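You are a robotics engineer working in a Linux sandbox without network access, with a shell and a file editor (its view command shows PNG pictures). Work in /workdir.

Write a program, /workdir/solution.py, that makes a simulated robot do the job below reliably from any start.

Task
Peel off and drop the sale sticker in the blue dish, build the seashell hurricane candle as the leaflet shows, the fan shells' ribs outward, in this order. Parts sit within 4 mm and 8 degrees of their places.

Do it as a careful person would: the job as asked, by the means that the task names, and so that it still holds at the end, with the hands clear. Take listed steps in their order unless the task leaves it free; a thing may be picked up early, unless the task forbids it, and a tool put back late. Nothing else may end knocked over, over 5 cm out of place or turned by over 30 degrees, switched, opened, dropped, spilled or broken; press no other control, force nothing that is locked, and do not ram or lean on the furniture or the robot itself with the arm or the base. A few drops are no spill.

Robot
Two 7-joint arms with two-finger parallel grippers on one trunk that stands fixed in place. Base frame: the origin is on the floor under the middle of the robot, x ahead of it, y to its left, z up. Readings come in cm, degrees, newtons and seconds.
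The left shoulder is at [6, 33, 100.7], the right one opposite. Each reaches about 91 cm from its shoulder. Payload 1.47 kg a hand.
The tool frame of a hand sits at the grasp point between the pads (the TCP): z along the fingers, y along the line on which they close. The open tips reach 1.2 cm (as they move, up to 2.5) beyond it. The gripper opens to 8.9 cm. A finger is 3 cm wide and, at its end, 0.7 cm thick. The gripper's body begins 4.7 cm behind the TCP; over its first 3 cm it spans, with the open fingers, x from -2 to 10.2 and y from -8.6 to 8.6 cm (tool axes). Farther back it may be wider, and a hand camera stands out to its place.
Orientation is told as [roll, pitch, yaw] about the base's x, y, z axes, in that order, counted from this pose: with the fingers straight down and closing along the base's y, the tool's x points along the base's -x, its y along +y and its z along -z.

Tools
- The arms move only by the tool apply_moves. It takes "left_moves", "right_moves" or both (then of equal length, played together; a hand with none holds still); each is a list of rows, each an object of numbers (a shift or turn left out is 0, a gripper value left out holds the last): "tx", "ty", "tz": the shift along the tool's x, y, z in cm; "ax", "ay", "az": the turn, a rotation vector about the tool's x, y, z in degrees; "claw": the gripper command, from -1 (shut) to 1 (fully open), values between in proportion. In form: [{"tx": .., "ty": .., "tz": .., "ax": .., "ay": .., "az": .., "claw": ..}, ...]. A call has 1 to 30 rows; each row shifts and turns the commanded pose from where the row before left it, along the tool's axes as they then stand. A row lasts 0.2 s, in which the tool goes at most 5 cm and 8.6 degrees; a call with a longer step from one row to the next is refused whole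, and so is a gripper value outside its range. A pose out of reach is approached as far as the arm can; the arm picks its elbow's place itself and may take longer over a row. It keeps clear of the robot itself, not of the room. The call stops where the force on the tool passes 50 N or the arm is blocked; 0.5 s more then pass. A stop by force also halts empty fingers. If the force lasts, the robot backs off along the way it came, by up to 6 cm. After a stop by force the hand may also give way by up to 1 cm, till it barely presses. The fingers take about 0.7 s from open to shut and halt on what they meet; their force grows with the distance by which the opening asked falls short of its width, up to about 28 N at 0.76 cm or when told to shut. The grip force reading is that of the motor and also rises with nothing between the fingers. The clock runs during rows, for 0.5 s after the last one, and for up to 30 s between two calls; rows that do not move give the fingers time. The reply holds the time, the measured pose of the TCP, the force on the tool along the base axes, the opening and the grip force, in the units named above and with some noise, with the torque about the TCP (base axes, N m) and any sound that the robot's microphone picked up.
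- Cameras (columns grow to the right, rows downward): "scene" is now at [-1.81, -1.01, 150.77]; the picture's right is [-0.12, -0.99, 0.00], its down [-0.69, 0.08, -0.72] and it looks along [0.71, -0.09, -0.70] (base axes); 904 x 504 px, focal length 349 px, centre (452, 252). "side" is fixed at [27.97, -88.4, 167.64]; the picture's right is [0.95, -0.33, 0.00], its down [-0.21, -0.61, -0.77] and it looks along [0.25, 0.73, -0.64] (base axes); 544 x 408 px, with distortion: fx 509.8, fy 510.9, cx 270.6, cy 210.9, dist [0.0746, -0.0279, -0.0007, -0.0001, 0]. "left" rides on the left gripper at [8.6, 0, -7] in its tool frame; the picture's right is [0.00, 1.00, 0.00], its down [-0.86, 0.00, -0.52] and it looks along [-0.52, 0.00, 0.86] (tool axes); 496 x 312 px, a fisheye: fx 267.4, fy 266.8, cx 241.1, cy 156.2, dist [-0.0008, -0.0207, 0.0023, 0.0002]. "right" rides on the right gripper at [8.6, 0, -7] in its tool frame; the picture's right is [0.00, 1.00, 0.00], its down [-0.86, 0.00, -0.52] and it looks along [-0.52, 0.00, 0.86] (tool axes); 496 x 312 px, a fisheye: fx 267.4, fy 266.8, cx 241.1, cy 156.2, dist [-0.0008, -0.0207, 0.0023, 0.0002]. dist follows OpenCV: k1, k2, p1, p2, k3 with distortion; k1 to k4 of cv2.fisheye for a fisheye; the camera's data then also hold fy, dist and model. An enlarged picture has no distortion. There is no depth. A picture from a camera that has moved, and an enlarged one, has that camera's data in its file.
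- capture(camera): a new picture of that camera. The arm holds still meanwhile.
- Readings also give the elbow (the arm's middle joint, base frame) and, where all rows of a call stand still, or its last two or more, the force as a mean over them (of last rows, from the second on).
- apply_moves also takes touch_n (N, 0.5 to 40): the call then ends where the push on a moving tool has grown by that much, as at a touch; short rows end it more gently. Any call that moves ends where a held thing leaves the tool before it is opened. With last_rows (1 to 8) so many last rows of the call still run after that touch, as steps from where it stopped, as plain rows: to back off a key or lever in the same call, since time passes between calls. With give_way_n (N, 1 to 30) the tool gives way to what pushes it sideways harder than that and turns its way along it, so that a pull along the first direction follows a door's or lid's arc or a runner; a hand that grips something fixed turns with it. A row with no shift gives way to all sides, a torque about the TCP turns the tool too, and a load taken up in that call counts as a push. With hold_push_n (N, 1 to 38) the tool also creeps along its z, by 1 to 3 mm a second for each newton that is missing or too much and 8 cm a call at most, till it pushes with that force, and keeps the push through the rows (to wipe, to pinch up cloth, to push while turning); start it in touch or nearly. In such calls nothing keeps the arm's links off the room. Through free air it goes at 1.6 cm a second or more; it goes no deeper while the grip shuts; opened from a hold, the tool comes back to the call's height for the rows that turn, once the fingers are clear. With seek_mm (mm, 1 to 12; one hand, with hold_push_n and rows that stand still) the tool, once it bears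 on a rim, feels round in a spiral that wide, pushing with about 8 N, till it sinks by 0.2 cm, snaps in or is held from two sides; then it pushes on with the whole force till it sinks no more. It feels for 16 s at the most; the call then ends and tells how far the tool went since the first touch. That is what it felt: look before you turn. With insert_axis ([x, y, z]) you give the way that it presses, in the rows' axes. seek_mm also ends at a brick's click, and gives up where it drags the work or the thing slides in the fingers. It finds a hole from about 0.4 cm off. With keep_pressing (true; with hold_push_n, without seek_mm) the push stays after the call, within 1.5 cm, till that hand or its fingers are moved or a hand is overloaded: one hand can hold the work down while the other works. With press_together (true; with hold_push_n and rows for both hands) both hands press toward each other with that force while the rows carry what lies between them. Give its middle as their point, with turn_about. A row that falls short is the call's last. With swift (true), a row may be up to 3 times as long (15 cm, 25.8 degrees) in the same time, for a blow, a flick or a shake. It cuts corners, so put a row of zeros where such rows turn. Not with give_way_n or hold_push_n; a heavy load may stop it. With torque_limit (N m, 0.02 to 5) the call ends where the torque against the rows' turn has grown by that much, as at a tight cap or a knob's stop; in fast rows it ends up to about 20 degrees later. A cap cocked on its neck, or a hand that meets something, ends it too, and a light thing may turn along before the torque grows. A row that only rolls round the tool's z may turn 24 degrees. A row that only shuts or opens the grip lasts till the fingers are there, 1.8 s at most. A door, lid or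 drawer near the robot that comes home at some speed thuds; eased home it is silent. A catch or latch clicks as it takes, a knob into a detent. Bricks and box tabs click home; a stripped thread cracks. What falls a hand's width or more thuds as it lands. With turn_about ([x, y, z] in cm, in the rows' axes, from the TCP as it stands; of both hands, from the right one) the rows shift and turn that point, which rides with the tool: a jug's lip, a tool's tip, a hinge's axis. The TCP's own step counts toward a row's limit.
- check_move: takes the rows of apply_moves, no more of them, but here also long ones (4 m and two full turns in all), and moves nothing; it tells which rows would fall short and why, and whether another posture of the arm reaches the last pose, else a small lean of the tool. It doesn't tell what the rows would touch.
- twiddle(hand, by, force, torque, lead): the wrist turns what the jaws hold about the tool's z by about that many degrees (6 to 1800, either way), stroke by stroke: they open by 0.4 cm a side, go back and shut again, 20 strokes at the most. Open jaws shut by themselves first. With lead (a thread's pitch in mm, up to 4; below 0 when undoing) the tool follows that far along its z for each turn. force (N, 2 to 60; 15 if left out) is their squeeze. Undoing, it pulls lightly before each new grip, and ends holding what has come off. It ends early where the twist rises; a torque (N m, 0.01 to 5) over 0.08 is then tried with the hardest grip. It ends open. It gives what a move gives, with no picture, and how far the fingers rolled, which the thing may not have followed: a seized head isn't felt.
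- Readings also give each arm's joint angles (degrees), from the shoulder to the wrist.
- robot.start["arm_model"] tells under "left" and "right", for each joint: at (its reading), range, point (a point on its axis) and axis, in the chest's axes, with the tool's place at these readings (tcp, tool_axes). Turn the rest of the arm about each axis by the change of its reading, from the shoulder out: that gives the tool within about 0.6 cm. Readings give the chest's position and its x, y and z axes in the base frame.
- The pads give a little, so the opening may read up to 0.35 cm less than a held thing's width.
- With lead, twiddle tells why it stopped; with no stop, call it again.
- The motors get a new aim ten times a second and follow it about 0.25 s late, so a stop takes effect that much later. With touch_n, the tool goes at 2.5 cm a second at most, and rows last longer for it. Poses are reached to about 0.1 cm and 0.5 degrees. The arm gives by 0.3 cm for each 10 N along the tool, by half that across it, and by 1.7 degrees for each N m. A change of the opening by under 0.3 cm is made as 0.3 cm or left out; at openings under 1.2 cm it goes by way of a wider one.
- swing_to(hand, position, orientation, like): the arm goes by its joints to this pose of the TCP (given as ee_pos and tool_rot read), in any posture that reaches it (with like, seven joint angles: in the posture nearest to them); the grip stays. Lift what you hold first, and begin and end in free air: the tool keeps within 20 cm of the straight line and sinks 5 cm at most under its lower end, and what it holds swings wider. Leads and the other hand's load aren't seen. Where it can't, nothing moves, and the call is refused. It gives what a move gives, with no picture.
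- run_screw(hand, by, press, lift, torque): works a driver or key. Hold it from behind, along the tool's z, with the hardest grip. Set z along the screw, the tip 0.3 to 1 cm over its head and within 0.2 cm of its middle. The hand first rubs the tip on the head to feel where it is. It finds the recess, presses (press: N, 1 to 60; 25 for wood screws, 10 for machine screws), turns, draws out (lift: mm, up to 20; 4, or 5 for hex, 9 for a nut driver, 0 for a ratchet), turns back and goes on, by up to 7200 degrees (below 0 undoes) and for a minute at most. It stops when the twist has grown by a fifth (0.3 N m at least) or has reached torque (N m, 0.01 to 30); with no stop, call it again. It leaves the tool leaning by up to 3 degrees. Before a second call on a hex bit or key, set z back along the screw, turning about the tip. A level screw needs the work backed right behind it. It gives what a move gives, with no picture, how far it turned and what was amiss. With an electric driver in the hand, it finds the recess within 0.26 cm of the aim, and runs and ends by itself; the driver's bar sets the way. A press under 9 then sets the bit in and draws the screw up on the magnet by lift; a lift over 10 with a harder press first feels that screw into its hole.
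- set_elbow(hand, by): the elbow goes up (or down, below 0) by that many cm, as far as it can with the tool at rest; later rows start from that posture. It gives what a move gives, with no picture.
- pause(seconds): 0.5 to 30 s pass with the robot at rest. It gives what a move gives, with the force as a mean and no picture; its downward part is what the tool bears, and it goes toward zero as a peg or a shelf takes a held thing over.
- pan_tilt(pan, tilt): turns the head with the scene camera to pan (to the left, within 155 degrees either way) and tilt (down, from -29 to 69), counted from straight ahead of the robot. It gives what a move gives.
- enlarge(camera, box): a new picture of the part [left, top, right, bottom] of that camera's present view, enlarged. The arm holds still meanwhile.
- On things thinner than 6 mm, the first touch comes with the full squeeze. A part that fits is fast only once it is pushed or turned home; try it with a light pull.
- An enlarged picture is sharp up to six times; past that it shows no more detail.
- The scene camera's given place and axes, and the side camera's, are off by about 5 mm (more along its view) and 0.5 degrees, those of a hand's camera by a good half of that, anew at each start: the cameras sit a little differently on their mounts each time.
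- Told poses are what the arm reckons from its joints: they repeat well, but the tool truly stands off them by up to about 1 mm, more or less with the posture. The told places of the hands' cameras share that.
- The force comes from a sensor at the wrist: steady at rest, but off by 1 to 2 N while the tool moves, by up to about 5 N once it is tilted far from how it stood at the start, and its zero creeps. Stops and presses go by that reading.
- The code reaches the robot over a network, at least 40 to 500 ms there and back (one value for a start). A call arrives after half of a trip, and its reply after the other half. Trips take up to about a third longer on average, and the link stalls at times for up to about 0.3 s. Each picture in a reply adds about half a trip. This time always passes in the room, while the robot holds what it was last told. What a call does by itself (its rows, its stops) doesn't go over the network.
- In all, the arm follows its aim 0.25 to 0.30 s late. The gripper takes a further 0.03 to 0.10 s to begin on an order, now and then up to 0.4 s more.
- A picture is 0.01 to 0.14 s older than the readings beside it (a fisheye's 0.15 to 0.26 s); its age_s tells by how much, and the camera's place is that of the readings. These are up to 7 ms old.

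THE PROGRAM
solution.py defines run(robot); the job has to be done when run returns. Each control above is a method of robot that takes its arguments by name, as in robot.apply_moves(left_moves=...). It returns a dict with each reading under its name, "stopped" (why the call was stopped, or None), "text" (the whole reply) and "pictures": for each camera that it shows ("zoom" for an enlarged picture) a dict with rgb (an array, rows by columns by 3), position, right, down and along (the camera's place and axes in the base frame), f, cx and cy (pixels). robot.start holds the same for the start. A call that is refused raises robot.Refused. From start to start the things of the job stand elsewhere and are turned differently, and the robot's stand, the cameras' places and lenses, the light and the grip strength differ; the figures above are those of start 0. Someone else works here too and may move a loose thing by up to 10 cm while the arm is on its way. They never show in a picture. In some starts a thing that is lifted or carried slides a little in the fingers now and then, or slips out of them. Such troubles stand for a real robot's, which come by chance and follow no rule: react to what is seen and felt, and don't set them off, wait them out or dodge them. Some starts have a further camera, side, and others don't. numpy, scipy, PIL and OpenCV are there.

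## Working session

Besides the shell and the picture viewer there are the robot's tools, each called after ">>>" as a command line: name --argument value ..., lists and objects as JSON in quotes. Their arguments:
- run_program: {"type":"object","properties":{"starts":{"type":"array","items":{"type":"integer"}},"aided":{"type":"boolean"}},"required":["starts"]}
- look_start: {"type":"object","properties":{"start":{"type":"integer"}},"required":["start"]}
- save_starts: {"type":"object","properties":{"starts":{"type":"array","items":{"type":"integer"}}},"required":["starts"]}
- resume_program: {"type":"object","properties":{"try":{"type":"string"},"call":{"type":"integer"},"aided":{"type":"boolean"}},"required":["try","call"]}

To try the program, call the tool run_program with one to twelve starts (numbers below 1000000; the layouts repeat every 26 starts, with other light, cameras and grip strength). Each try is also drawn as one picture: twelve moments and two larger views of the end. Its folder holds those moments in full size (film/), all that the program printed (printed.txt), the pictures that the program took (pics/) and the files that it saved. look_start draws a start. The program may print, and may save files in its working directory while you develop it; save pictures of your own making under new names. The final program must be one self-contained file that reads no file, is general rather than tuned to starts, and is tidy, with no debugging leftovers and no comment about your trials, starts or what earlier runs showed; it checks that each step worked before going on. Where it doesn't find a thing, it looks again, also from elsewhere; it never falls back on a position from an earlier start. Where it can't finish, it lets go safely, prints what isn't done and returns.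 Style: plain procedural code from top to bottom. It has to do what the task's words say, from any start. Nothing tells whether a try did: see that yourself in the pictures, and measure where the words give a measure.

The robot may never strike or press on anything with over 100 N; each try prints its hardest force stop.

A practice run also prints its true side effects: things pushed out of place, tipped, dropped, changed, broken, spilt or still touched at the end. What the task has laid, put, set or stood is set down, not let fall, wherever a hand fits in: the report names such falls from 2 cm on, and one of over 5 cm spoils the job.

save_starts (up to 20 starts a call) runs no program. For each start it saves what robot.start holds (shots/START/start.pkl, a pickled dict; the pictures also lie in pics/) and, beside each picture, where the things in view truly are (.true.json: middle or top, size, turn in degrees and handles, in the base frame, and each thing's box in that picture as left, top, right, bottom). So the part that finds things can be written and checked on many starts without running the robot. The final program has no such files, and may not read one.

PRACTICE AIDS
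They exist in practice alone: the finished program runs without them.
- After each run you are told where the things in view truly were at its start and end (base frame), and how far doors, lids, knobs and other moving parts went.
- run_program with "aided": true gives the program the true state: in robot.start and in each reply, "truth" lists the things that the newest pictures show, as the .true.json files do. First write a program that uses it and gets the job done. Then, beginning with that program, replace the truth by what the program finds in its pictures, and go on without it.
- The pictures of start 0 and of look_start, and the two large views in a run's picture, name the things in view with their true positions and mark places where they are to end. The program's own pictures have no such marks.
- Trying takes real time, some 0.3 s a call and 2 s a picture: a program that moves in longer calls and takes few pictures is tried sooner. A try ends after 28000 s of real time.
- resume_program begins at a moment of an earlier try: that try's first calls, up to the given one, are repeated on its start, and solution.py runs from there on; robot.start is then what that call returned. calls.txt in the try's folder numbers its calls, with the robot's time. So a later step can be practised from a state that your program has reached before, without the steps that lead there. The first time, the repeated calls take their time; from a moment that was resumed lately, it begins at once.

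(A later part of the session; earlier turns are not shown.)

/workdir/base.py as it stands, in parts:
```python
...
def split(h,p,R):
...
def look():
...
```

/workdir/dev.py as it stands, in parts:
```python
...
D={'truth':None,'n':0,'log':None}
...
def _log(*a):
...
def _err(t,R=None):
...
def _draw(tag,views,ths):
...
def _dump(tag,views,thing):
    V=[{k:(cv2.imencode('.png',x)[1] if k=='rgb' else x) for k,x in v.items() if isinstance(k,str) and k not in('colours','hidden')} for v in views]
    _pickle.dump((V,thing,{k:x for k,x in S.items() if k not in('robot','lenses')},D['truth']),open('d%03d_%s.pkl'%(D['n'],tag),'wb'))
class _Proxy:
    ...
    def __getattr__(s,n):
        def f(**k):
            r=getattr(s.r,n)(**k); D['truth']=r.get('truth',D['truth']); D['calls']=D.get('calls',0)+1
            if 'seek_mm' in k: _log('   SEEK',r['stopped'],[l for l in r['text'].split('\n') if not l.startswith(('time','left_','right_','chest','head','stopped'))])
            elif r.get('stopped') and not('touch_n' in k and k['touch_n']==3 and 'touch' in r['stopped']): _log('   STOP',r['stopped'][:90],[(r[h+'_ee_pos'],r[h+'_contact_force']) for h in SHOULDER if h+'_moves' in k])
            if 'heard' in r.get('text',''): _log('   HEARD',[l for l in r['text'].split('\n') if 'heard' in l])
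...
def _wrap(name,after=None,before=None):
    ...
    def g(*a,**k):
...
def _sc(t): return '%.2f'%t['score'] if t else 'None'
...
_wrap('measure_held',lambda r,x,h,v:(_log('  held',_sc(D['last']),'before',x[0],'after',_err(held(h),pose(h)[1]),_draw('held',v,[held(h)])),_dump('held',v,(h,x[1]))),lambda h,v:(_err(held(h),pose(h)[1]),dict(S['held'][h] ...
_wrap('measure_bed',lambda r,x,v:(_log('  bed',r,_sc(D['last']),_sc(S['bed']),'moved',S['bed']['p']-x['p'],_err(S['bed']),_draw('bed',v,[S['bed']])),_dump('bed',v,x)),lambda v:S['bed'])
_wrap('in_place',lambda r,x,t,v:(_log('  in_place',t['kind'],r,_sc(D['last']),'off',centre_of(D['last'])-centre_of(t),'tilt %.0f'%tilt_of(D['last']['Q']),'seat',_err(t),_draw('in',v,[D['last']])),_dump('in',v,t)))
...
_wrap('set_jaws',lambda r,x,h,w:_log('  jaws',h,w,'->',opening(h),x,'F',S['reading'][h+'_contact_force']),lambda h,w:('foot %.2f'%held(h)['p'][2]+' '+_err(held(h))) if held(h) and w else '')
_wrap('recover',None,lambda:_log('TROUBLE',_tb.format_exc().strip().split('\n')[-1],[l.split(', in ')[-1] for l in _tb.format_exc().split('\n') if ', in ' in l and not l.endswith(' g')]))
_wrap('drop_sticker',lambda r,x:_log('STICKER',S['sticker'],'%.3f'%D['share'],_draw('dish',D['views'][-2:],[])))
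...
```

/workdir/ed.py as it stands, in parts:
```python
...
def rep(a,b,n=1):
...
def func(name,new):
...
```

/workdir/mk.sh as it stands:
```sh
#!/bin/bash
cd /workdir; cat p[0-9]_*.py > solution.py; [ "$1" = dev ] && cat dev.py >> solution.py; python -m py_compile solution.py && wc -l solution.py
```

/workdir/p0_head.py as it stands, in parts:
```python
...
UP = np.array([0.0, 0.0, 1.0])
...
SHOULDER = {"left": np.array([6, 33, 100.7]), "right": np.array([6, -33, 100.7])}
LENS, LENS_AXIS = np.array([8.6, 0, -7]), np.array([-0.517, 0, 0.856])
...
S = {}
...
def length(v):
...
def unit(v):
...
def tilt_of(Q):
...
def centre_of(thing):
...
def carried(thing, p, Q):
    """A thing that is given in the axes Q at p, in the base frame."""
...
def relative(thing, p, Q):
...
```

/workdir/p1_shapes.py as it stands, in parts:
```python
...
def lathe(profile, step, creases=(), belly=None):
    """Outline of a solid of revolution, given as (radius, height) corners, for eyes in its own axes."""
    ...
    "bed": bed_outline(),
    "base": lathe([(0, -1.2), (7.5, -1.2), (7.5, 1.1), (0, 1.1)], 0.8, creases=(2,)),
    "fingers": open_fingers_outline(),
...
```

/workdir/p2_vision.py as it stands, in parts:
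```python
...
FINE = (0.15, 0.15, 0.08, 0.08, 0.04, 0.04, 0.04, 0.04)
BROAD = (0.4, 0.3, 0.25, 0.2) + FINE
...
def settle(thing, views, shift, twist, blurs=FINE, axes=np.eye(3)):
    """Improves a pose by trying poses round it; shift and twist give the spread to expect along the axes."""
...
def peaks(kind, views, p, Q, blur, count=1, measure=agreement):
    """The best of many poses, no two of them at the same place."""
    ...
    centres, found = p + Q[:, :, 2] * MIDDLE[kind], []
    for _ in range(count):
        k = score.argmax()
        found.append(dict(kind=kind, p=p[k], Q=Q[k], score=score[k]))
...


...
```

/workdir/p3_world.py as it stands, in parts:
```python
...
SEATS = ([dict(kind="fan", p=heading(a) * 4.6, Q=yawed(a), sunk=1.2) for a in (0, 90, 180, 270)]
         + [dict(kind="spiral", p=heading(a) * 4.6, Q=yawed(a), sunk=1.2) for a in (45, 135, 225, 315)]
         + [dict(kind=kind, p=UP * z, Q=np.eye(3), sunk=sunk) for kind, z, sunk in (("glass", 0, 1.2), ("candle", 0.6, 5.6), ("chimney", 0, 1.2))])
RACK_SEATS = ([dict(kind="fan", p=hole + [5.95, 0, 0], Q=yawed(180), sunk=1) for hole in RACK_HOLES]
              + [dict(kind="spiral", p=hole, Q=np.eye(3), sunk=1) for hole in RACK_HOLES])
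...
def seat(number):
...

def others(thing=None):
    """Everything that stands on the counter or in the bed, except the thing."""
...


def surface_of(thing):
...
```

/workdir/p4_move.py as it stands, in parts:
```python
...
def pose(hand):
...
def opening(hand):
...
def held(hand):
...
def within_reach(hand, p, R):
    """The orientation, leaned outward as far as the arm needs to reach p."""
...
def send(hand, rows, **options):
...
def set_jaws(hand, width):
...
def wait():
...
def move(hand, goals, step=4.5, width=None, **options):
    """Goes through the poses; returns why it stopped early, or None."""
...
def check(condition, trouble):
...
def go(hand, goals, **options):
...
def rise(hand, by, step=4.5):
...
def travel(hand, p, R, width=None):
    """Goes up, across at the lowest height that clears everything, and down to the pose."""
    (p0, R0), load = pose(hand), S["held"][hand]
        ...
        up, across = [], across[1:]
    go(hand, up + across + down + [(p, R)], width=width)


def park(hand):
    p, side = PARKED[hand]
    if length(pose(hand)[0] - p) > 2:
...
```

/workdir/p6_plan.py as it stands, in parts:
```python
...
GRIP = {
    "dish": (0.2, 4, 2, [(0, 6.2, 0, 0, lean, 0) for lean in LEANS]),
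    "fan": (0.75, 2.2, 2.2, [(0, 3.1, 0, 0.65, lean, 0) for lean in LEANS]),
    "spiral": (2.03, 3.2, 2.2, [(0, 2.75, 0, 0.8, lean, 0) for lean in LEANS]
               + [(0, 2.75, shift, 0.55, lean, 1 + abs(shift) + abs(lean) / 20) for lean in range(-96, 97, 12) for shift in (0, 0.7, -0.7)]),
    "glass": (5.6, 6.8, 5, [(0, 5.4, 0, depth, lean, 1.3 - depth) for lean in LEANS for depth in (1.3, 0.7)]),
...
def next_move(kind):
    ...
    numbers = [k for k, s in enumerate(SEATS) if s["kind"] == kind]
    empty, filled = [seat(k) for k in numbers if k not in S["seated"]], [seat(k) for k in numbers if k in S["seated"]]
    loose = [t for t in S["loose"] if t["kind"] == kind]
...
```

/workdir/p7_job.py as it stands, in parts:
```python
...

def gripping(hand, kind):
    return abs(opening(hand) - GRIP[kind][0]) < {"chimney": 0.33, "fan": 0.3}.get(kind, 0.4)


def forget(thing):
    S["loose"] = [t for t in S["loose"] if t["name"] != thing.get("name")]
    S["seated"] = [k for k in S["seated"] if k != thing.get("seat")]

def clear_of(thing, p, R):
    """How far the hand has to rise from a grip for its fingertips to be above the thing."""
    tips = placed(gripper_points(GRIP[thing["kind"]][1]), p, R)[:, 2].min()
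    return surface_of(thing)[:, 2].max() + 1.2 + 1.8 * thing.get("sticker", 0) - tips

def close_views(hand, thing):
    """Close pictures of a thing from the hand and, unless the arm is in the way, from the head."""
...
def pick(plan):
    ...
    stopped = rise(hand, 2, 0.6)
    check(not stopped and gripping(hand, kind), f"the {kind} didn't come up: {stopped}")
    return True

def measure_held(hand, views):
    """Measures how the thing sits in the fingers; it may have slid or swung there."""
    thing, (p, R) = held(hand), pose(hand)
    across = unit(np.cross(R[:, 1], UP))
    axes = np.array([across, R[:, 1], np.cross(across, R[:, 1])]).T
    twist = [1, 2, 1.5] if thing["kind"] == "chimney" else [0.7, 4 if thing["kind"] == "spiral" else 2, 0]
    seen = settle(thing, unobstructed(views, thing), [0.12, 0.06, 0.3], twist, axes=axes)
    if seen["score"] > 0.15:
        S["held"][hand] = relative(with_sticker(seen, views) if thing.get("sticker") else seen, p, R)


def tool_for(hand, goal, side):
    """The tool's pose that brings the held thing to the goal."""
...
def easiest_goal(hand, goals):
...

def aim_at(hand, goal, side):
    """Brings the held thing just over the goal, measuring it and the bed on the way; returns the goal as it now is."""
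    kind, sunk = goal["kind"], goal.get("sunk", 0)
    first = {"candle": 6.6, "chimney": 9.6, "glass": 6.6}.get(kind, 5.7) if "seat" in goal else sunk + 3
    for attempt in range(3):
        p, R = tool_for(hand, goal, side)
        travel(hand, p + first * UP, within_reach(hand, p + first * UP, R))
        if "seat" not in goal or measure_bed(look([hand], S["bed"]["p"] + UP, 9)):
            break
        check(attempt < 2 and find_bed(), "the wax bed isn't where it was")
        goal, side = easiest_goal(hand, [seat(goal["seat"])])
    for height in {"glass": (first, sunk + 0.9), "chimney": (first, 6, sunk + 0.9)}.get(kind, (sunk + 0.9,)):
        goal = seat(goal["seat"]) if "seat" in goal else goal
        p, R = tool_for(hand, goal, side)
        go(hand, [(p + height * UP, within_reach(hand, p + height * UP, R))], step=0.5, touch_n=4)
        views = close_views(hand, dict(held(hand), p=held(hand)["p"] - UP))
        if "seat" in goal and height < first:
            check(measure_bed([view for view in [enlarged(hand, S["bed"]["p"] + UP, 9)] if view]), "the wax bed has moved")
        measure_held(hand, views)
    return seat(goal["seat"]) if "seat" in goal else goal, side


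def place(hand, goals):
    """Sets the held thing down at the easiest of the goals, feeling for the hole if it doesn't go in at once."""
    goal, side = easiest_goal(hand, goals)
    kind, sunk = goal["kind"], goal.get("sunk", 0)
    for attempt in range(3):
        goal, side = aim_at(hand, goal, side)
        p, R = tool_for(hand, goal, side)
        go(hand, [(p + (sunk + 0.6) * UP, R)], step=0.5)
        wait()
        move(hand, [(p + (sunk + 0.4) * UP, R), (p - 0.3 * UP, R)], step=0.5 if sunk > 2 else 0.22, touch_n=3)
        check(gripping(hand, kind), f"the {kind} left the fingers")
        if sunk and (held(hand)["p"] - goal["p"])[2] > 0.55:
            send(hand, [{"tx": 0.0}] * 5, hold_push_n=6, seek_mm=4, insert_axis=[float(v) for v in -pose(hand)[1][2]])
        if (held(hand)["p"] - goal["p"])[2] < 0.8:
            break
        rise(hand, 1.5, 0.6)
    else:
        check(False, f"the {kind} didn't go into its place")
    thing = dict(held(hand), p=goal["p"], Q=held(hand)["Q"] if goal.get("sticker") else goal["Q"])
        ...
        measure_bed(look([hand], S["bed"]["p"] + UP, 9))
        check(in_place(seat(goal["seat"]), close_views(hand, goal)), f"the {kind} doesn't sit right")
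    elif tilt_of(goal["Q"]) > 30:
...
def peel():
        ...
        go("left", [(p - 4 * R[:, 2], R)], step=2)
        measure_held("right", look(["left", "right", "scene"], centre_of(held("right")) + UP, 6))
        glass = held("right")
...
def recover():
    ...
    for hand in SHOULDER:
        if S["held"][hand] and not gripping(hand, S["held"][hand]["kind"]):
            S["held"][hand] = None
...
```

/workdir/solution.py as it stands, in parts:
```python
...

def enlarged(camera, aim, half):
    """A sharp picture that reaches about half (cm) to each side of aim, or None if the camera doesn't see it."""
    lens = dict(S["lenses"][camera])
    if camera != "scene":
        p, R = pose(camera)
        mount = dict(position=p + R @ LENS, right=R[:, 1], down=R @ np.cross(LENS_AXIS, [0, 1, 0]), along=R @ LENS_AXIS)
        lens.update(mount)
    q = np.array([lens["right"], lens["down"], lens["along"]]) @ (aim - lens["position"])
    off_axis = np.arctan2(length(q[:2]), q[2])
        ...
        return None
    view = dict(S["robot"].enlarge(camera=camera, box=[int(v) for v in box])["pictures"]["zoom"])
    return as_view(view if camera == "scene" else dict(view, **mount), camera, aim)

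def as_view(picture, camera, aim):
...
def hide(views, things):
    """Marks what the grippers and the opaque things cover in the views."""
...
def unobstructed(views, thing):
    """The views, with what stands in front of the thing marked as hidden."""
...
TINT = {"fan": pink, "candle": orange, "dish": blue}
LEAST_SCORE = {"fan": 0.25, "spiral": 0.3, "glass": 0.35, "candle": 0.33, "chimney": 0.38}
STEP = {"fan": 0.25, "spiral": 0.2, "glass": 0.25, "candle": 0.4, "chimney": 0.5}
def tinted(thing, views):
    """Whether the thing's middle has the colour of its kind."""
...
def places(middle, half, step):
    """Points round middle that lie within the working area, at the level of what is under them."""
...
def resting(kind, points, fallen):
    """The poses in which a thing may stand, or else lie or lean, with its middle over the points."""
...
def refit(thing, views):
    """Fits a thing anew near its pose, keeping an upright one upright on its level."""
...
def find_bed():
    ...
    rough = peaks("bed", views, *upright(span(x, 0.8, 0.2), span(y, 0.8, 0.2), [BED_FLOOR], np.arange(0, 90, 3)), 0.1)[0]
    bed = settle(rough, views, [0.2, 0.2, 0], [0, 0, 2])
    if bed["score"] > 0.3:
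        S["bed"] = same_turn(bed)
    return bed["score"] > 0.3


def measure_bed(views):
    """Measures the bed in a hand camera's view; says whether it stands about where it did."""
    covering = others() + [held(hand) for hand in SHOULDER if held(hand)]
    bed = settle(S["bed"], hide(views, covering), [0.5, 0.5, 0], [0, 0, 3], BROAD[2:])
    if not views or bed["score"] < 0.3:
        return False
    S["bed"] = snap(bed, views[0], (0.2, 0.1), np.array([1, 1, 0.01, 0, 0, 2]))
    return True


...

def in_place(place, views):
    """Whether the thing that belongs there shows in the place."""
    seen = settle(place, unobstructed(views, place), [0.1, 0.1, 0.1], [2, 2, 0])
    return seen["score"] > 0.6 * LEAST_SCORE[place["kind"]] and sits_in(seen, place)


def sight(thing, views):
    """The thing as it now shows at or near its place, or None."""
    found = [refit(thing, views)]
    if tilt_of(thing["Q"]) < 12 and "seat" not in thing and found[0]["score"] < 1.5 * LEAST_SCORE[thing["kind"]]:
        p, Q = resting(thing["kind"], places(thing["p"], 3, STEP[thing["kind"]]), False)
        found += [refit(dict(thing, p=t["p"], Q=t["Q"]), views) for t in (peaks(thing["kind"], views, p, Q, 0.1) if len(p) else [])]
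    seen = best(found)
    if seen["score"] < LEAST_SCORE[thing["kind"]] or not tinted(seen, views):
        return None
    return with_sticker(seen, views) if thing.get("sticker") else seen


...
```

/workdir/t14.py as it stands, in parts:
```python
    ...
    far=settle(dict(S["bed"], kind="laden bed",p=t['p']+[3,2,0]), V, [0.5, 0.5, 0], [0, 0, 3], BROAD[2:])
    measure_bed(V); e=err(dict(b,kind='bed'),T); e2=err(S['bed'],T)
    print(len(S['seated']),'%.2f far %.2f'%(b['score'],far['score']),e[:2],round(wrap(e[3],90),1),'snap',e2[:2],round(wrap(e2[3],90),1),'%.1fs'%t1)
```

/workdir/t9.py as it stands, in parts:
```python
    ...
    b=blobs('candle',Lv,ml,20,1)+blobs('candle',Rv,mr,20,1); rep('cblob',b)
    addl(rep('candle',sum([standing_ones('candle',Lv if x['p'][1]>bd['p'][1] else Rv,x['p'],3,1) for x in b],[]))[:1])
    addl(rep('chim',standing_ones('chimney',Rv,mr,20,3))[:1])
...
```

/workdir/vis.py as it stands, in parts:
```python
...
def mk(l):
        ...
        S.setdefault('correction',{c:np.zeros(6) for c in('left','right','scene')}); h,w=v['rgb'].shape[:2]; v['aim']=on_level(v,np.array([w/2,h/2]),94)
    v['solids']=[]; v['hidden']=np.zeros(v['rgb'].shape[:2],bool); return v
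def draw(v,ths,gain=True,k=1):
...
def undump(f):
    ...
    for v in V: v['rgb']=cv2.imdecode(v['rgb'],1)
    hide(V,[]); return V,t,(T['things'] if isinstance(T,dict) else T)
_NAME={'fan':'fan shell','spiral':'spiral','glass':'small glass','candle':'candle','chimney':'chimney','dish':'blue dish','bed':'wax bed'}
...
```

```bash
cd /workdir && python - <<'E'
from ed import *
rep("lathe([(0, -1.2), (7.5, -1.2), (7.5, 1.1), (0, 1.1)], 0.8, creases=(2,))","lathe([(0, -1.15), (7.5, -1.15), (7.5, 0.4), (0, 0.4)], 0.8, creases=(2,))")
func('measure_bed','''def measure_bed(views):
    """Measures the bed in a hand camera's view; says whether it stands about where it did."""
    covering = S["loose"] + [held(hand) for hand in SHOULDER if held(hand)]
    bed = settle(dict(S["bed"], kind="laden bed"), hide(views, covering), [0.5, 0.5, 0], [0, 0, 3], BROAD[2:] + (0.03, 0.03))
    found = bed["score"] > 0.33 - 0.012 * len(S["seated"])
    if found:
        S["bed"] = dict(bed, kind="bed")
    return found
''')
rep('''    bed = settle(rough, views, [0.2, 0.2, 0], [0, 0, 2])
    if bed["score"] > 0.3:
        S["bed"] = same_turn(bed)
    return bed["score"] > 0.3''','''    bed = settle(dict(same_turn(rough), kind="laden bed"), views, [0.3, 0.3, 0], [0, 0, 4], BROAD[2:])
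    if bed["score"] > 0.25:
        S["bed"] = dict(bed, kind="bed")
    return bed["score"] > 0.25''')
rep('''def enlarged(camera, aim, half):''','''def mount(hand):
    p, R = pose(hand)
    return dict(position=p + R @ LENS, right=R[:, 1], down=R @ np.cross(LENS_AXIS, [0, 1, 0]), along=R @ LENS_AXIS)


def enlarged(camera, aim, half):''')
rep('''    lens = dict(S["lenses"][camera])
    if camera != "scene":
        p, R = pose(camera)
        mount = dict(position=p + R @ LENS, right=R[:, 1], down=R @ np.cross(LENS_AXIS, [0, 1, 0]), along=R @ LENS_AXIS)
        lens.update(mount)
''','''    place = {} if camera == "scene" else mount(camera)
    lens = dict(S["lenses"][camera], **place)
''')
rep('''    view = dict(S["robot"].enlarge(camera=camera, box=[int(v) for v in box])["pictures"]["zoom"])
    return as_view(view if camera == "scene" else dict(view, **mount), camera, aim)''','''    picture = S["robot"].enlarge(camera=camera, box=[int(v) for v in box])["pictures"]["zoom"]
    return as_view(dict(picture, **place), camera, aim)''')
rep('''LEAST_SCORE = {"fan": 0.25, "spiral": 0.3, "glass": 0.35, "candle": 0.33, "chimney": 0.38}''','''LEAST_SCORE = {"fan": 0.3, "spiral": 0.3, "glass": 0.35, "candle": 0.4, "chimney": 0.38}''')
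func('standing_ones','''def standing_poses(kind, middle, half):
    p, Q = resting(kind, places(middle, half, STEP[kind]), False)
    for t in [carried(t, S["board"]["p"], S["board"]["Q"]) for t in RACK_SEATS] + [seat(k) for k in range(len(SEATS))]:
        if t["kind"] == kind and abs(t["p"] - middle)[:2].max() < half + 1:
            p, Q = np.vstack([p, [t["p"]]]), np.vstack([Q, [t["Q"]]])
    return p, Q


def standing_ones(kind, views, middle, half, count):
    found = [refit(t, views) for t in peaks(kind, hide(views, others()), *standing_poses(kind, middle, half), 0.4 * STEP[kind], count)]
    return [t for t in found if tinted(t, views)]
''')
func('in_place','''def in_place(place, views):
    """Whether the thing that belongs there shows in the place."""
    seen = settle(place, unobstructed(views, place), [0.1, 0.1, 0.1], [2, 2, 0])
    return seen["score"] > 0.8 * LEAST_SCORE[place["kind"]] and sits_in(seen, place) and (place["kind"] != "fan" or tinted(seen, views))
''')
func('sight','''def sight(thing, views):
    """The thing as it now shows at or near its place, or None."""
    seen, least = refit(thing, views), LEAST_SCORE[thing["kind"]]
    if tilt_of(thing["Q"]) < 12 and "seat" not in thing and seen["score"] < 1.5 * least:
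        for other in peaks(thing["kind"], views, *standing_poses(thing["kind"], thing["p"], 3), 0.1):
            other = refit(dict(thing, **other), views)
            seen = other if other["score"] > seen["score"] + 0.1 else seen
    if seen["score"] < (least if tinted(seen, views) else 1.5 * least):
        return None
    return with_sticker(seen, views) if thing.get("sticker") else seen
''')
rep("    for _ in range(count):\n        k = score.argmax()","    for _ in range(min(count, len(p))):\n        k = score.argmax()")
rep('''def others(thing=None):''','''def target(number):
    """Where the hand brings a seat's part: the glass's rim stops the fingers just short of the candle's seat."""
    place = seat(number)
    short = 1.1 * (place["kind"] == "candle")
    return dict(place, p=place["p"] + short * UP, sunk=place["sunk"] - short)


def others(thing=None):''')
rep('''empty, filled = [seat(k) for k in numbers if k not in S["seated"]]''','''empty, filled = [target(k) for k in numbers if k not in S["seated"]]''')
rep('''    go(hand, up + across + down + [(p, R)], width=width)
''','''    go(hand, up + across + down + [(p, R)], width=width)
    aside = unit(np.cross(p - 24.68 * R[:, 2] - SHOULDER[hand], UP))
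    if abs((S["reading"][hand + "_elbow"] - SHOULDER[hand]) @ aside) > 5:
        S["reading"] = S["robot"].set_elbow(hand=hand, by=20)
''')
rep('''down to the pose."""''','''down to the pose; ends with the elbow up."""''')
func('gripping','''def gripping(hand, kind):
    return abs(opening(hand) - GRIP[kind][0]) < {"chimney": 0.33, "fan": 0.12}.get(kind, 0.4)


def holding(hand):
    return opening(hand) > 0.1
''')
rep("check(not stopped and gripping(hand, kind), f","check(not stopped and holding(hand), f")
func('measure_held','''def measure_held(hand, views):
    """Measures how the thing sits in the fingers; it may have slid or swung there. For a shell, the peg counts most."""
    thing, (p, R) = held(hand), pose(hand)
    across = unit(np.cross(R[:, 1], UP))
    axes = np.array([across, R[:, 1], np.cross(across, R[:, 1])]).T
    slide, twist = PLAY[thing["kind"]]
    seen = settle(thing, views, [0.12, 0.08, slide], twist, axes=axes)
    if seen["score"] > 0.15:
        if thing["kind"] in ("fan", "spiral") and tilt_of(seen["Q"]) < 30:
            seen = settle(seen, [dict(view, band=(0, seen["p"][2] + 1.5)) for view in views], [0.08, 0.06, 0], [0, 0, 0], FINE[2:], axes)
        S["held"][hand] = relative(with_sticker(seen, views) if thing.get("sticker") else seen, p, R)
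''')
rep('''def gripping(hand, kind):''','''# How far a held thing may be expected to slide down in the fingers, and to swing about three axes.

PLAY = {"fan": (0.04, [1.5, 2.5, 1]), "spiral": (0.04, [3, 4, 0]), "glass": (0.4, [0.7, 3, 0]), "candle": (0.4, [0.7, 3, 0]), "chimney": (0.3, [1, 2, 1.5])}


def gripping(hand, kind):''')
rep('''measure_held("right", look(["left", "right", "scene"], centre_of(held("right")) + UP, 6))''','''measure_held("right", look(["left", "right", "scene"], centre_of(held("right")) + UP, 6))''')
func('aim_at','''def aim_at(hand, goal, side):
    """Brings the held thing just over the goal, measuring it and the bed on the way; returns the goal as it now is.

    The hand's pictures from all heights count together, as only the held thing keeps its place in them.
    """
    kind, sunk, earlier = goal["kind"], goal.get("sunk", 0), []
    heights = HOVER[kind] if "seat" in goal else (sunk + 4, sunk + 1.5)
    for attempt in range(3):
        p, R = tool_for(hand, goal, side)
        travel(hand, p + heights[0] * UP, within_reach(hand, p + heights[0] * UP, R))
        if "seat" not in goal or measure_bed(look([hand], S["bed"]["p"] + UP, 9)):
            break
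        check(attempt < 2 and find_bed(), "the wax bed isn't where it was")
        goal, side = easiest_goal(hand, [target(goal["seat"])])
    for height in heights:
        if height < heights[0]:
            p, R = tool_for(hand, goal, side)
            go(hand, [(p + height * UP, within_reach(hand, p + height * UP, R))], step=0.5, touch_n=4)
        views = unobstructed(close_views(hand, dict(held(hand), p=held(hand)["p"] - UP)), held(hand))
        if "seat" in goal:
            if height == heights[1 if kind == "chimney" else -1]:
                check(measure_bed(look([hand], S["bed"]["p"] + UP, 9)), "the wax bed has moved")
            goal = target(goal["seat"])
        if height < heights[0] or kind not in ("fan", "spiral"):
            measure_held(hand, views + [dict(view, aim=centre_of(held(hand)), **mount(hand)) for view in earlier])
        earlier += views[:1]
    return goal, side


def is_down(hand, goal):
    """Whether the held thing has gone all the way in; the hand also stops high if the thing has slid in the fingers."""
    thing = held(hand)
    high = (thing["p"] - goal["p"])[2]
    if high < 0.55 or high > goal.get("sunk", 0) + 2:
        return high < 0.55
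    views = close_views(hand, thing)
    heights = [0, high] + [goal["sunk"] - 0.1] * (high > goal.get("sunk", 9))
    trials = [dict(thing, p=thing["p"] + (height - high) * UP) for height in heights]
    scores = [settle(t, unobstructed(views, t), [0.1, 0.1, 0.08], [2, 2, 0])["score"] for t in trials]
    chosen = np.argmax(np.array(scores) + 0.05 * (np.array(heights) > 0))
    S["held"][hand] = relative(trials[chosen], *pose(hand))
    return chosen == 0
''')
rep('''def gripping(hand, kind):''','''def gripping(hand, kind):''')
rep('''# How far a held thing may be expected to slide down in the fingers, and to swing about three axes.

PLAY =''','''# PLAY: how far a held thing is apt to slide down in the fingers, and to swing about three axes.
# HOVER: the heights over its seat at which it is looked at on the way down.

HOVER = {"fan": (6.2, 3.8, 2.1), "spiral": (6.2, 3.8, 2.1), "glass": (7.2, 2.1), "candle": (7.5, 5.5), "chimney": (9.6, 6, 2.1)}
PLAY =''')
func('place','''def lower(hand, goal, side, force):
    """Lowers the held thing straight into its place, till it touches."""
    (p, R), sunk = tool_for(hand, goal, side), goal.get("sunk", 0)
    move(hand, [(p - 0.3 * UP, R)], step=0.4 if sunk > 2 else 0.16, touch_n=force)
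    check(holding(hand), f"the {goal['kind']} left the fingers")
    return (held(hand)["p"] - goal["p"])[2] < 0.55


def place(hand, goals):
    """Sets the held thing down at the easiest of the goals; if it lands on a rim, aims anew, and at last feels for the hole."""
    goal, side = easiest_goal(hand, goals)
    kind, sunk = goal["kind"], goal.get("sunk", 0)
    for attempt in range(4):
        goal, side = aim_at(hand, goal, side)
        p, R = tool_for(hand, goal, side)
        go(hand, [(p + (sunk + 0.8) * UP, R)], step=0.3, touch_n=3)
        wait()
        if lower(hand, goal, side, 3) or sunk and lower(hand, goal, side, 4) or is_down(hand, goal):
            break
        if sunk and attempt >= 2:
            send(hand, [{"tx": 0.0}] * 5, hold_push_n=5, seek_mm=3, insert_axis=[float(v) for v in -pose(hand)[1][2]])
            if is_down(hand, goal):
                break
        rise(hand, 1.5, 0.6)
    else:
        check(False, f"the {kind} didn't go into its place")
    thing = dict(held(hand), p=goal["p"], Q=held(hand)["Q"] if goal.get("sticker") else goal["Q"])
    set_jaws(hand, GRIP[kind][1])
    S["held"][hand] = None
    if "seat" in goal:
        S["seated"].append(goal["seat"])
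    else:
        note([dict(kind=kind, p=thing["p"], Q=thing["Q"], sticker=goal.get("sticker", False), score=1)])
    check(not rise(hand, clear_of(thing, *pose(hand)), 1.5), "the hand didn't come free")
    if "seat" in goal:
        measure_bed(look([hand], S["bed"]["p"] + UP, 9))
        check(in_place(seat(goal["seat"]), close_views(hand, goal)), f"the {kind} doesn't sit right")
    elif tilt_of(goal["Q"]) > 30:
        seen = inspect(S["loose"].pop())
        check(seen, f"the {kind} has rolled away")
        note([seen])
''')
rep('''        if S["held"][hand] and not gripping(hand, S["held"][hand]["kind"]):''','''        if not holding(hand):''')
rep('''    return surface_of(thing)[:, 2].max() + 1.2 +''','''    return surface_of(thing)[:, 2].max() + 1.2 +''')
# dev
rep('''            if 'seek_mm' in k: _log('   SEEK',r['stopped'],[l for l in r['text'].split('\\n') if not l.startswith(('time','left_','right_','chest','head','stopped'))])''','''            if 'seek_mm' in k: _log('   SEEK',(r['stopped'] or '')[30:70],[l[-40:] for l in r['text'].split('\\n') if 'since' in l])
            elif n=='set_elbow': D['elb']=D.get('elb',0)+1; D['elb']<4 and _log('   ELBOW',k['hand'],S['reading'][k['hand']+'_elbow'],r[k['hand']+'_elbow'],'%.1f s'%(r['time']-S['reading']['time']),r['stopped'])''')
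rep("""not('touch_n' in k and k['touch_n']==3 and 'touch' in r['stopped']): _log('   STOP',r['stopped'][:90],""","""not D.get('quiet'): _log('   STOP',r['stopped'][11:70],""")
rep("""_wrap('recover',""","""_wrap('lower',lambda r,x,h,g,s,f:(D.update(quiet=0),_log('  lower',f,r,'high %.2f'%(held(h)['p']-g['p'])[2],'touch' if S['reading']['stopped'] else '')),lambda *a:D.update(quiet=1))
_wrap('is_down',lambda r,x,h,g:(_log('  is_down',r,'high %.2f'%(held(h)['p']-g['p'])[2],_err(held(h)),_draw('down',D['views'][-2:],[held(h)])),_dump('down',D['views'][-2:],(h,x,g))),lambda h,g:dict(S['held'][h]))
_wrap('recover',""")
rep("""(_log('  bed',r,_sc(D['last']),_sc(S['bed']),'moved',S['bed']['p']-x['p'],_err(S['bed']),_draw('bed',v,[S['bed']])),_dump('bed',v,x))""","""(_log('  bed',r,_sc(D['last']),'moved',(S['bed']['p']-x['p'])[:2],_err(S['bed']),_draw('bed',v,[S['bed']])),_dump('bed',v,x)) if not r or D['last']['score']<.35 or length(S['bed']['p']-x['p'])>.15 else 0""")
rep("""k not in('colours','hidden')} for v in views]""","""k not in('colours',)} for v in views]""")
E
sed -i 's/    hide(V,\[\]); return V,t/    [hide([v],[]) for v in V if "band" not in v]; return V,t/' vis.py
sed -i "s/v\['hidden'\]=np.zeros(v\['rgb'\].shape\[:2\],bool); return v/v['hidden']=np.zeros(v['rgb'].shape[:2],bool); v['band']=None; return v/" vis.py
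./mk.sh dev
```

```text
1613 solution.py
```

>>> run_program --starts '[5,3,6,1]' --aided true

```text
start 5: the program ran to its end; ended at 299 s after 209 calls; force stops 0; side effects: fan shell is still touched; picture: runs/019_start5/film.png
truly, at the start (base frame, cm): sale sticker middle [50.3, -29.2, 97.9], turned 67.0 degrees; blue dish middle [47.2, 20.2, 93.2], turned -90.0 degrees; wax bed middle [53.8, -6.0, 93.4], turned -90.0 degrees; pink fan shell middle [61.2, 23.5, 94.4], turned -90.0 degrees; brown spiral shell middle [61.9, 28.0, 93.8], turned -67.0 degrees; pink fan shell middle [61.2, 17.9, 94.4], turned -90.0 degrees; brown spiral shell middle [68.1, 13.4, 93.8], turned 175.0 degrees; pink fan shell middle [61.2, 12.3, 94.4], turned -90.0 degrees; brown spiral shell middle [57.3, -19.8, 95.0], turned 127.0 degrees; pink fan shell middle [61.2, 6.7, 94.4], turned -90.0 degrees; brown spiral shell middle [50.9, 8.5, 95.0], turned -178.0 degrees; small glass middle [47.5, -28.0, 95.3], turned 67.0 degrees; tall orange candle middle [44.2, 8.9, 95.9], turned -45.0 degrees; glass chimney middle [60.3, -41.2, 97.8], turned -4.0 degrees; project board middle [53.8, -6.0, 92.1], turned -90.0 degrees; scallop shell middle [71.8, 3.8, 92.0], turned -86.0 degrees
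truly, at the end (base frame, cm): sale sticker middle [47.1, 19.5, 92.9], turned -171.0 degrees; blue dish middle [47.2, 20.2, 93.2], turned -90.0 degrees; wax bed middle [53.9, -6.0, 93.4], turned -89.0 degrees; pink fan shell middle [53.9, -10.8, 96.5], turned 0.0 degrees; brown spiral shell middle [61.9, 28.0, 93.8], turned -67.0 degrees; pink fan shell middle [49.2, -6.1, 95.6], turned -91.0 degrees; brown spiral shell middle [68.1, 13.4, 93.8], turned 175.0 degrees; pink fan shell middle [54.0, -1.4, 95.6], turned -179.0 degrees; brown spiral shell middle [57.3, -19.8, 95.0], turned 127.0 degrees; pink fan shell middle [61.2, 6.7, 94.4], turned -90.0 degrees; brown spiral shell middle [50.9, 8.5, 95.0], turned -178.0 degrees; small glass middle [46.1, -19.5, 95.3], turned -168.0 degrees; tall orange candle middle [44.2, 8.9, 95.9], turned -45.0 degrees; glass chimney middle [60.3, -41.2, 97.8], turned -4.0 degrees; project board middle [53.8, -6.0, 92.1], turned -90.0 degrees; whelk shell middle [71.0, -7.8, 92.3], turned 64.0 degrees
truly, parts that move: kettle switch turns from 0 (shut) to 14 (open) degrees: 0 at the start, 0 to 0 on the way, 0 at the end; kitchen scale tare button slides from 0 (shut) to 2 (open) mm: -0 at the start, -0 to -0 on the way, -0 at the end
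]])
    ~~~~~^^^^^^^^^^^^^^^^^^^^^^^^^^^^^^
  File "solution.py", line 1321, in place
    if lower(hand, goal, side, 3) or sunk and lower(hand, goal, side, 4) or is_down(hand, goal):
                                                                            ~~~~~~~^^^^^^^^^^^^
  File "solution.py", line 1582, in g
    r=f(*a,**k)
  File "solution.py", line 1296, in is_down
    heights = [0, high] + [goal["sunk"] - 0.1] * (high > goal.get("sunk", 9))
                          ~~~~~~~~~~~~~~~~~~~~~^~~~~~~~~~~~~~~~~~~~~~~~~~~~~~
TypeError: can't multiply sequence by non-int of type 'numpy.bool'

start 3: the program ran to its end; ended at 910 s after 615 calls; force stops 0; side effects: none; picture: runs/019_start3/film.png
truly, at the start (base frame, cm): sale sticker middle [44.7, -24.0, 97.9], turned -164.0 degrees; blue dish middle [45.5, 20.5, 93.2], turned -63.0 degrees; wax bed middle [53.8, -6.0, 93.4], turned -90.0 degrees; pink fan shell middle [61.2, 23.5, 94.4], turned -90.0 degrees; brown spiral shell middle [58.7, 29.9, 93.8], turned -63.0 degrees; pink fan shell middle [61.2, 17.9, 94.4], turned -90.0 degrees; brown spiral shell middle [71.2, 12.2, 93.8], turned -36.0 degrees; pink fan shell middle [61.2, 12.3, 94.4], turned -90.0 degrees; brown spiral shell middle [51.9, 9.4, 95.0], turned -25.0 degrees; pink fan shell middle [61.2, 6.7, 94.4], turned -90.0 degrees; brown spiral shell middle [66.1, 12.3, 93.8], turned 83.0 degrees; small glass middle [45.5, -26.9, 95.3], turned -164.0 degrees; tall orange candle middle [46.8, 8.0, 95.9], turned -90.0 degrees; glass chimney middle [60.1, -39.0, 97.9], turned 1.0 degrees; project board middle [53.8, -6.0, 92.1], turned -90.0 degrees; wax pouring pitcher middle [54.0, 42.0, 99.1], turned -130.0 degrees
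truly, at the end (base frame, cm): sale sticker middle [45.5, 19.6, 92.9], turned 180.0 degrees; blue dish middle [45.5, 20.5, 93.2], turned -63.0 degrees; wax bed middle [53.7, -6.3, 93.4], turned -89.0 degrees; pink fan shell middle [53.7, -1.7, 95.6], turned -179.0 degrees; brown spiral shell middle [56.9, -3.1, 96.2], turned -46.0 degrees; pink fan shell middle [53.8, -11.1, 95.6], turned 0.0 degrees; brown spiral shell middle [50.4, -3.2, 96.2], turned -95.0 degrees; pink fan shell middle [58.4, -6.4, 95.6], turned 90.0 degrees; brown spiral shell middle [57.0, -9.6, 96.2], turned -10.0 degrees; pink fan shell middle [49.0, -6.4, 95.6], turned -90.0 degrees; brown spiral shell middle [50.5, -9.7, 96.2], turned 39.0 degrees; small glass middle [53.7, -6.4, 96.5], turned 107.0 degrees; tall orange candle middle [53.8, -6.4, 97.8], turned -133.0 degrees; glass chimney middle [53.8, -6.2, 99.4], turned -43.0 degrees; wax pouring pitcher middle [54.0, 42.0, 99.1], turned -130.0 degrees; kettle switch middle [45.4, 64.2, 94.8], turned to 0.0 degrees (shut 0.0, open 14.0)
truly, parts that move: kettle switch turns from 0 (shut) to 14 (open) degrees: 0 at the start, 0 to 0 on the way, 0 at the end; kitchen scale tare button slides from 0 (shut) to 2 (open) mm: -0 at the start, -0 to -0 on the way, -0 at the end
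Trouble: the fan doesn't sit right
The hurricane candle is built.

start 6: the program ran to its end; ended at 918 s after 532 calls; force stops 0; side effects: none; picture: runs/019_start6/film.png
truly, at the start (base frame, cm): sale sticker middle [50.3, -14.8, 97.9], turned -102.0 degrees; blue dish middle [45.9, 28.7, 93.2], turned 31.0 degrees; wax bed middle [53.8, -1.0, 93.4], turned -90.0 degrees; pink fan shell middle [61.2, 28.5, 94.4], turned -90.0 degrees; brown spiral shell middle [55.3, 28.5, 95.0], turned -90.0 degrees; pink fan shell middle [61.2, 22.9, 94.4], turned -90.0 degrees; brown spiral shell middle [69.1, 21.5, 93.8], turned 52.0 degrees; pink fan shell middle [61.2, 17.3, 94.4], turned -90.0 degrees; brown spiral shell middle [70.2, 16.3, 93.8], turned 21.0 degrees; pink fan shell middle [61.2, 11.7, 94.4], turned -90.0 degrees; brown spiral shell middle [45.0, 19.2, 95.0], turned 85.0 degrees; small glass middle [53.3, -15.4, 95.3], turned -102.0 degrees; tall orange candle middle [46.8, 13.0, 95.9], turned -90.0 degrees; glass chimney middle [61.1, -34.6, 97.8], turned 174.0 degrees; project board middle [53.8, -1.0, 92.1], turned -90.0 degrees; whelk shell middle [71.0, -2.8, 92.3], turned 64.0 degrees
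truly, at the end (base frame, cm): sale sticker middle [46.0, 27.8, 92.9], turned -177.0 degrees; blue dish middle [45.9, 28.7, 93.2], turned 31.0 degrees; wax bed middle [53.9, -1.0, 93.4], turned -89.0 degrees; pink fan shell middle [49.1, -1.1, 95.6], turned -89.0 degrees; brown spiral shell middle [55.3, 28.5, 95.0], turned -90.0 degrees; pink fan shell middle [61.1, 22.9, 94.4], turned -90.0 degrees; brown spiral shell middle [69.1, 21.5, 93.8], turned 52.0 degrees; pink fan shell middle [54.0, -5.7, 95.6], turned 0.0 degrees; brown spiral shell middle [70.2, 16.3, 93.8], turned 21.0 degrees; pink fan shell middle [58.7, -1.0, 95.6], turned 91.0 degrees; brown spiral shell middle [45.0, 19.2, 95.0], turned 85.0 degrees; small glass middle [46.1, -14.5, 95.3], turned -163.0 degrees; tall orange candle middle [46.8, 13.0, 95.9], turned -90.0 degrees; glass chimney middle [61.1, -34.6, 97.8], turned 174.0 degrees; wax pouring pitcher middle [54.0, 47.0, 99.1], turned -130.0 degrees; trivet middle [54.0, 47.0, 91.9], turned -90.0 degrees
truly, parts that move: kitchen scale tare button slides from 0 (shut) to 2 (open) mm: -0 at the start, -0 to -0 on the way, -0 at the end
Trouble: the fan doesn't sit right
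Trouble: the left hand stopped on its way: stopped in row 5 (left hand): the force on the tool changed by as much as was asked; the commanded pose now lies on the row's line, as far along as the tool got
Trouble: the left hand stopped on its way: stopped in row 5 (left hand): the force on the tool changed by as much as was asked; the commanded pose now lies on the row's line, as far along as the tool got
Not done: fan, fan, spiral, spiral, spiral, spiral, glass, candle, chimney

start 1: the program ran to its end; ended at 730 s after 416 calls; force stops 0; side effects: fan shell is still touched; picture: runs/019_start1/film.png
truly, at the start (base frame, cm): sale sticker middle [38.8, -25.7, 97.9], turned -36.0 degrees; blue dish middle [42.4, 27.0, 93.2], turned -89.0 degrees; wax bed middle [49.3, 0.9, 93.4], turned -89.0 degrees; pink fan shell middle [56.4, 30.4, 94.4], turned -89.0 degrees; brown spiral shell middle [59.8, 29.0, 95.0], turned 175.0 degrees; pink fan shell middle [56.4, 24.8, 94.4], turned -89.0 degrees; brown spiral shell middle [61.6, 21.9, 93.8], turned -68.0 degrees; pink fan shell middle [56.5, 19.2, 94.4], turned -89.0 degrees; brown spiral shell middle [50.6, 19.2, 95.0], turned -89.0 degrees; pink fan shell middle [56.5, 13.6, 94.4], turned -89.0 degrees; brown spiral shell middle [50.7, 13.6, 95.0], turned -89.0 degrees; small glass middle [40.6, -23.2, 95.3], turned -36.0 degrees; tall orange candle middle [43.8, 15.9, 95.9], turned 164.0 degrees; glass chimney middle [53.1, -24.6, 98.2], turned -89.0 degrees; project board middle [49.3, 0.9, 92.1], turned -89.0 degrees; wax pouring pitcher middle [49.0, 47.0, 99.1], turned -130.0 degrees
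truly, at the end (base frame, cm): sale sticker middle [42.6, 25.4, 93.5], turned -175.0 degrees; blue dish middle [42.4, 27.0, 93.2], turned -89.0 degrees; wax bed middle [49.3, 0.8, 93.4], turned -89.0 degrees; pink fan shell middle [44.6, 0.7, 96.4], turned -88.0 degrees; brown spiral shell middle [59.8, 29.0, 95.0], turned 175.0 degrees; pink fan shell middle [49.2, 5.5, 95.6], turned -179.0 degrees; brown spiral shell middle [61.6, 21.9, 93.8], turned -68.0 degrees; pink fan shell middle [53.9, 0.8, 95.6], turned 92.0 degrees; brown spiral shell middle [50.6, 19.2, 95.0], turned -89.0 degrees; pink fan shell middle [49.4, -4.0, 95.6], turned 1.0 degrees; brown spiral shell middle [50.7, 13.6, 95.0], turned -89.0 degrees; small glass middle [41.8, -12.6, 95.3], turned -88.0 degrees; tall orange candle middle [43.8, 15.9, 95.9], turned 164.0 degrees; glass chimney middle [53.1, -24.6, 98.2], turned -89.0 degrees; project board middle [49.3, 0.9, 92.1], turned -89.0 degrees; cockle shell middle [66.0, 2.2, 92.1], turned -74.0 degrees
truly, parts that move: kitchen scale tare button slides from 0 (shut) to 2 (open) mm: -0 at the start, -0 to -0 on the way, -0 at the end
Trouble: the fan doesn't sit right
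]])
    ~~~~~^^^^^^^^^^^^^^^^^^^^^^^^^^^^^^
  File "solution.py", line 1321, in place
    if lower(hand, goal, side, 3) or sunk and lower(hand, goal, side, 4) or is_down(hand, goal):
                                                                            ~~~~~~~^^^^^^^^^^^^
  File "solution.py", line 1582, in g
    r=f(*a,**k)
  File "solution.py", line 1296, in is_down
    heights = [0, high] + [goal["sunk"] - 0.1] * (high > goal.get("sunk", 9))
                          ~~~~~~~~~~~~~~~~~~~~~^~~~~~~~~~~~~~~~~~~~~~~~~~~~~~
TypeError: can't multiply sequence by non-int of type 'numpy.bool'
```

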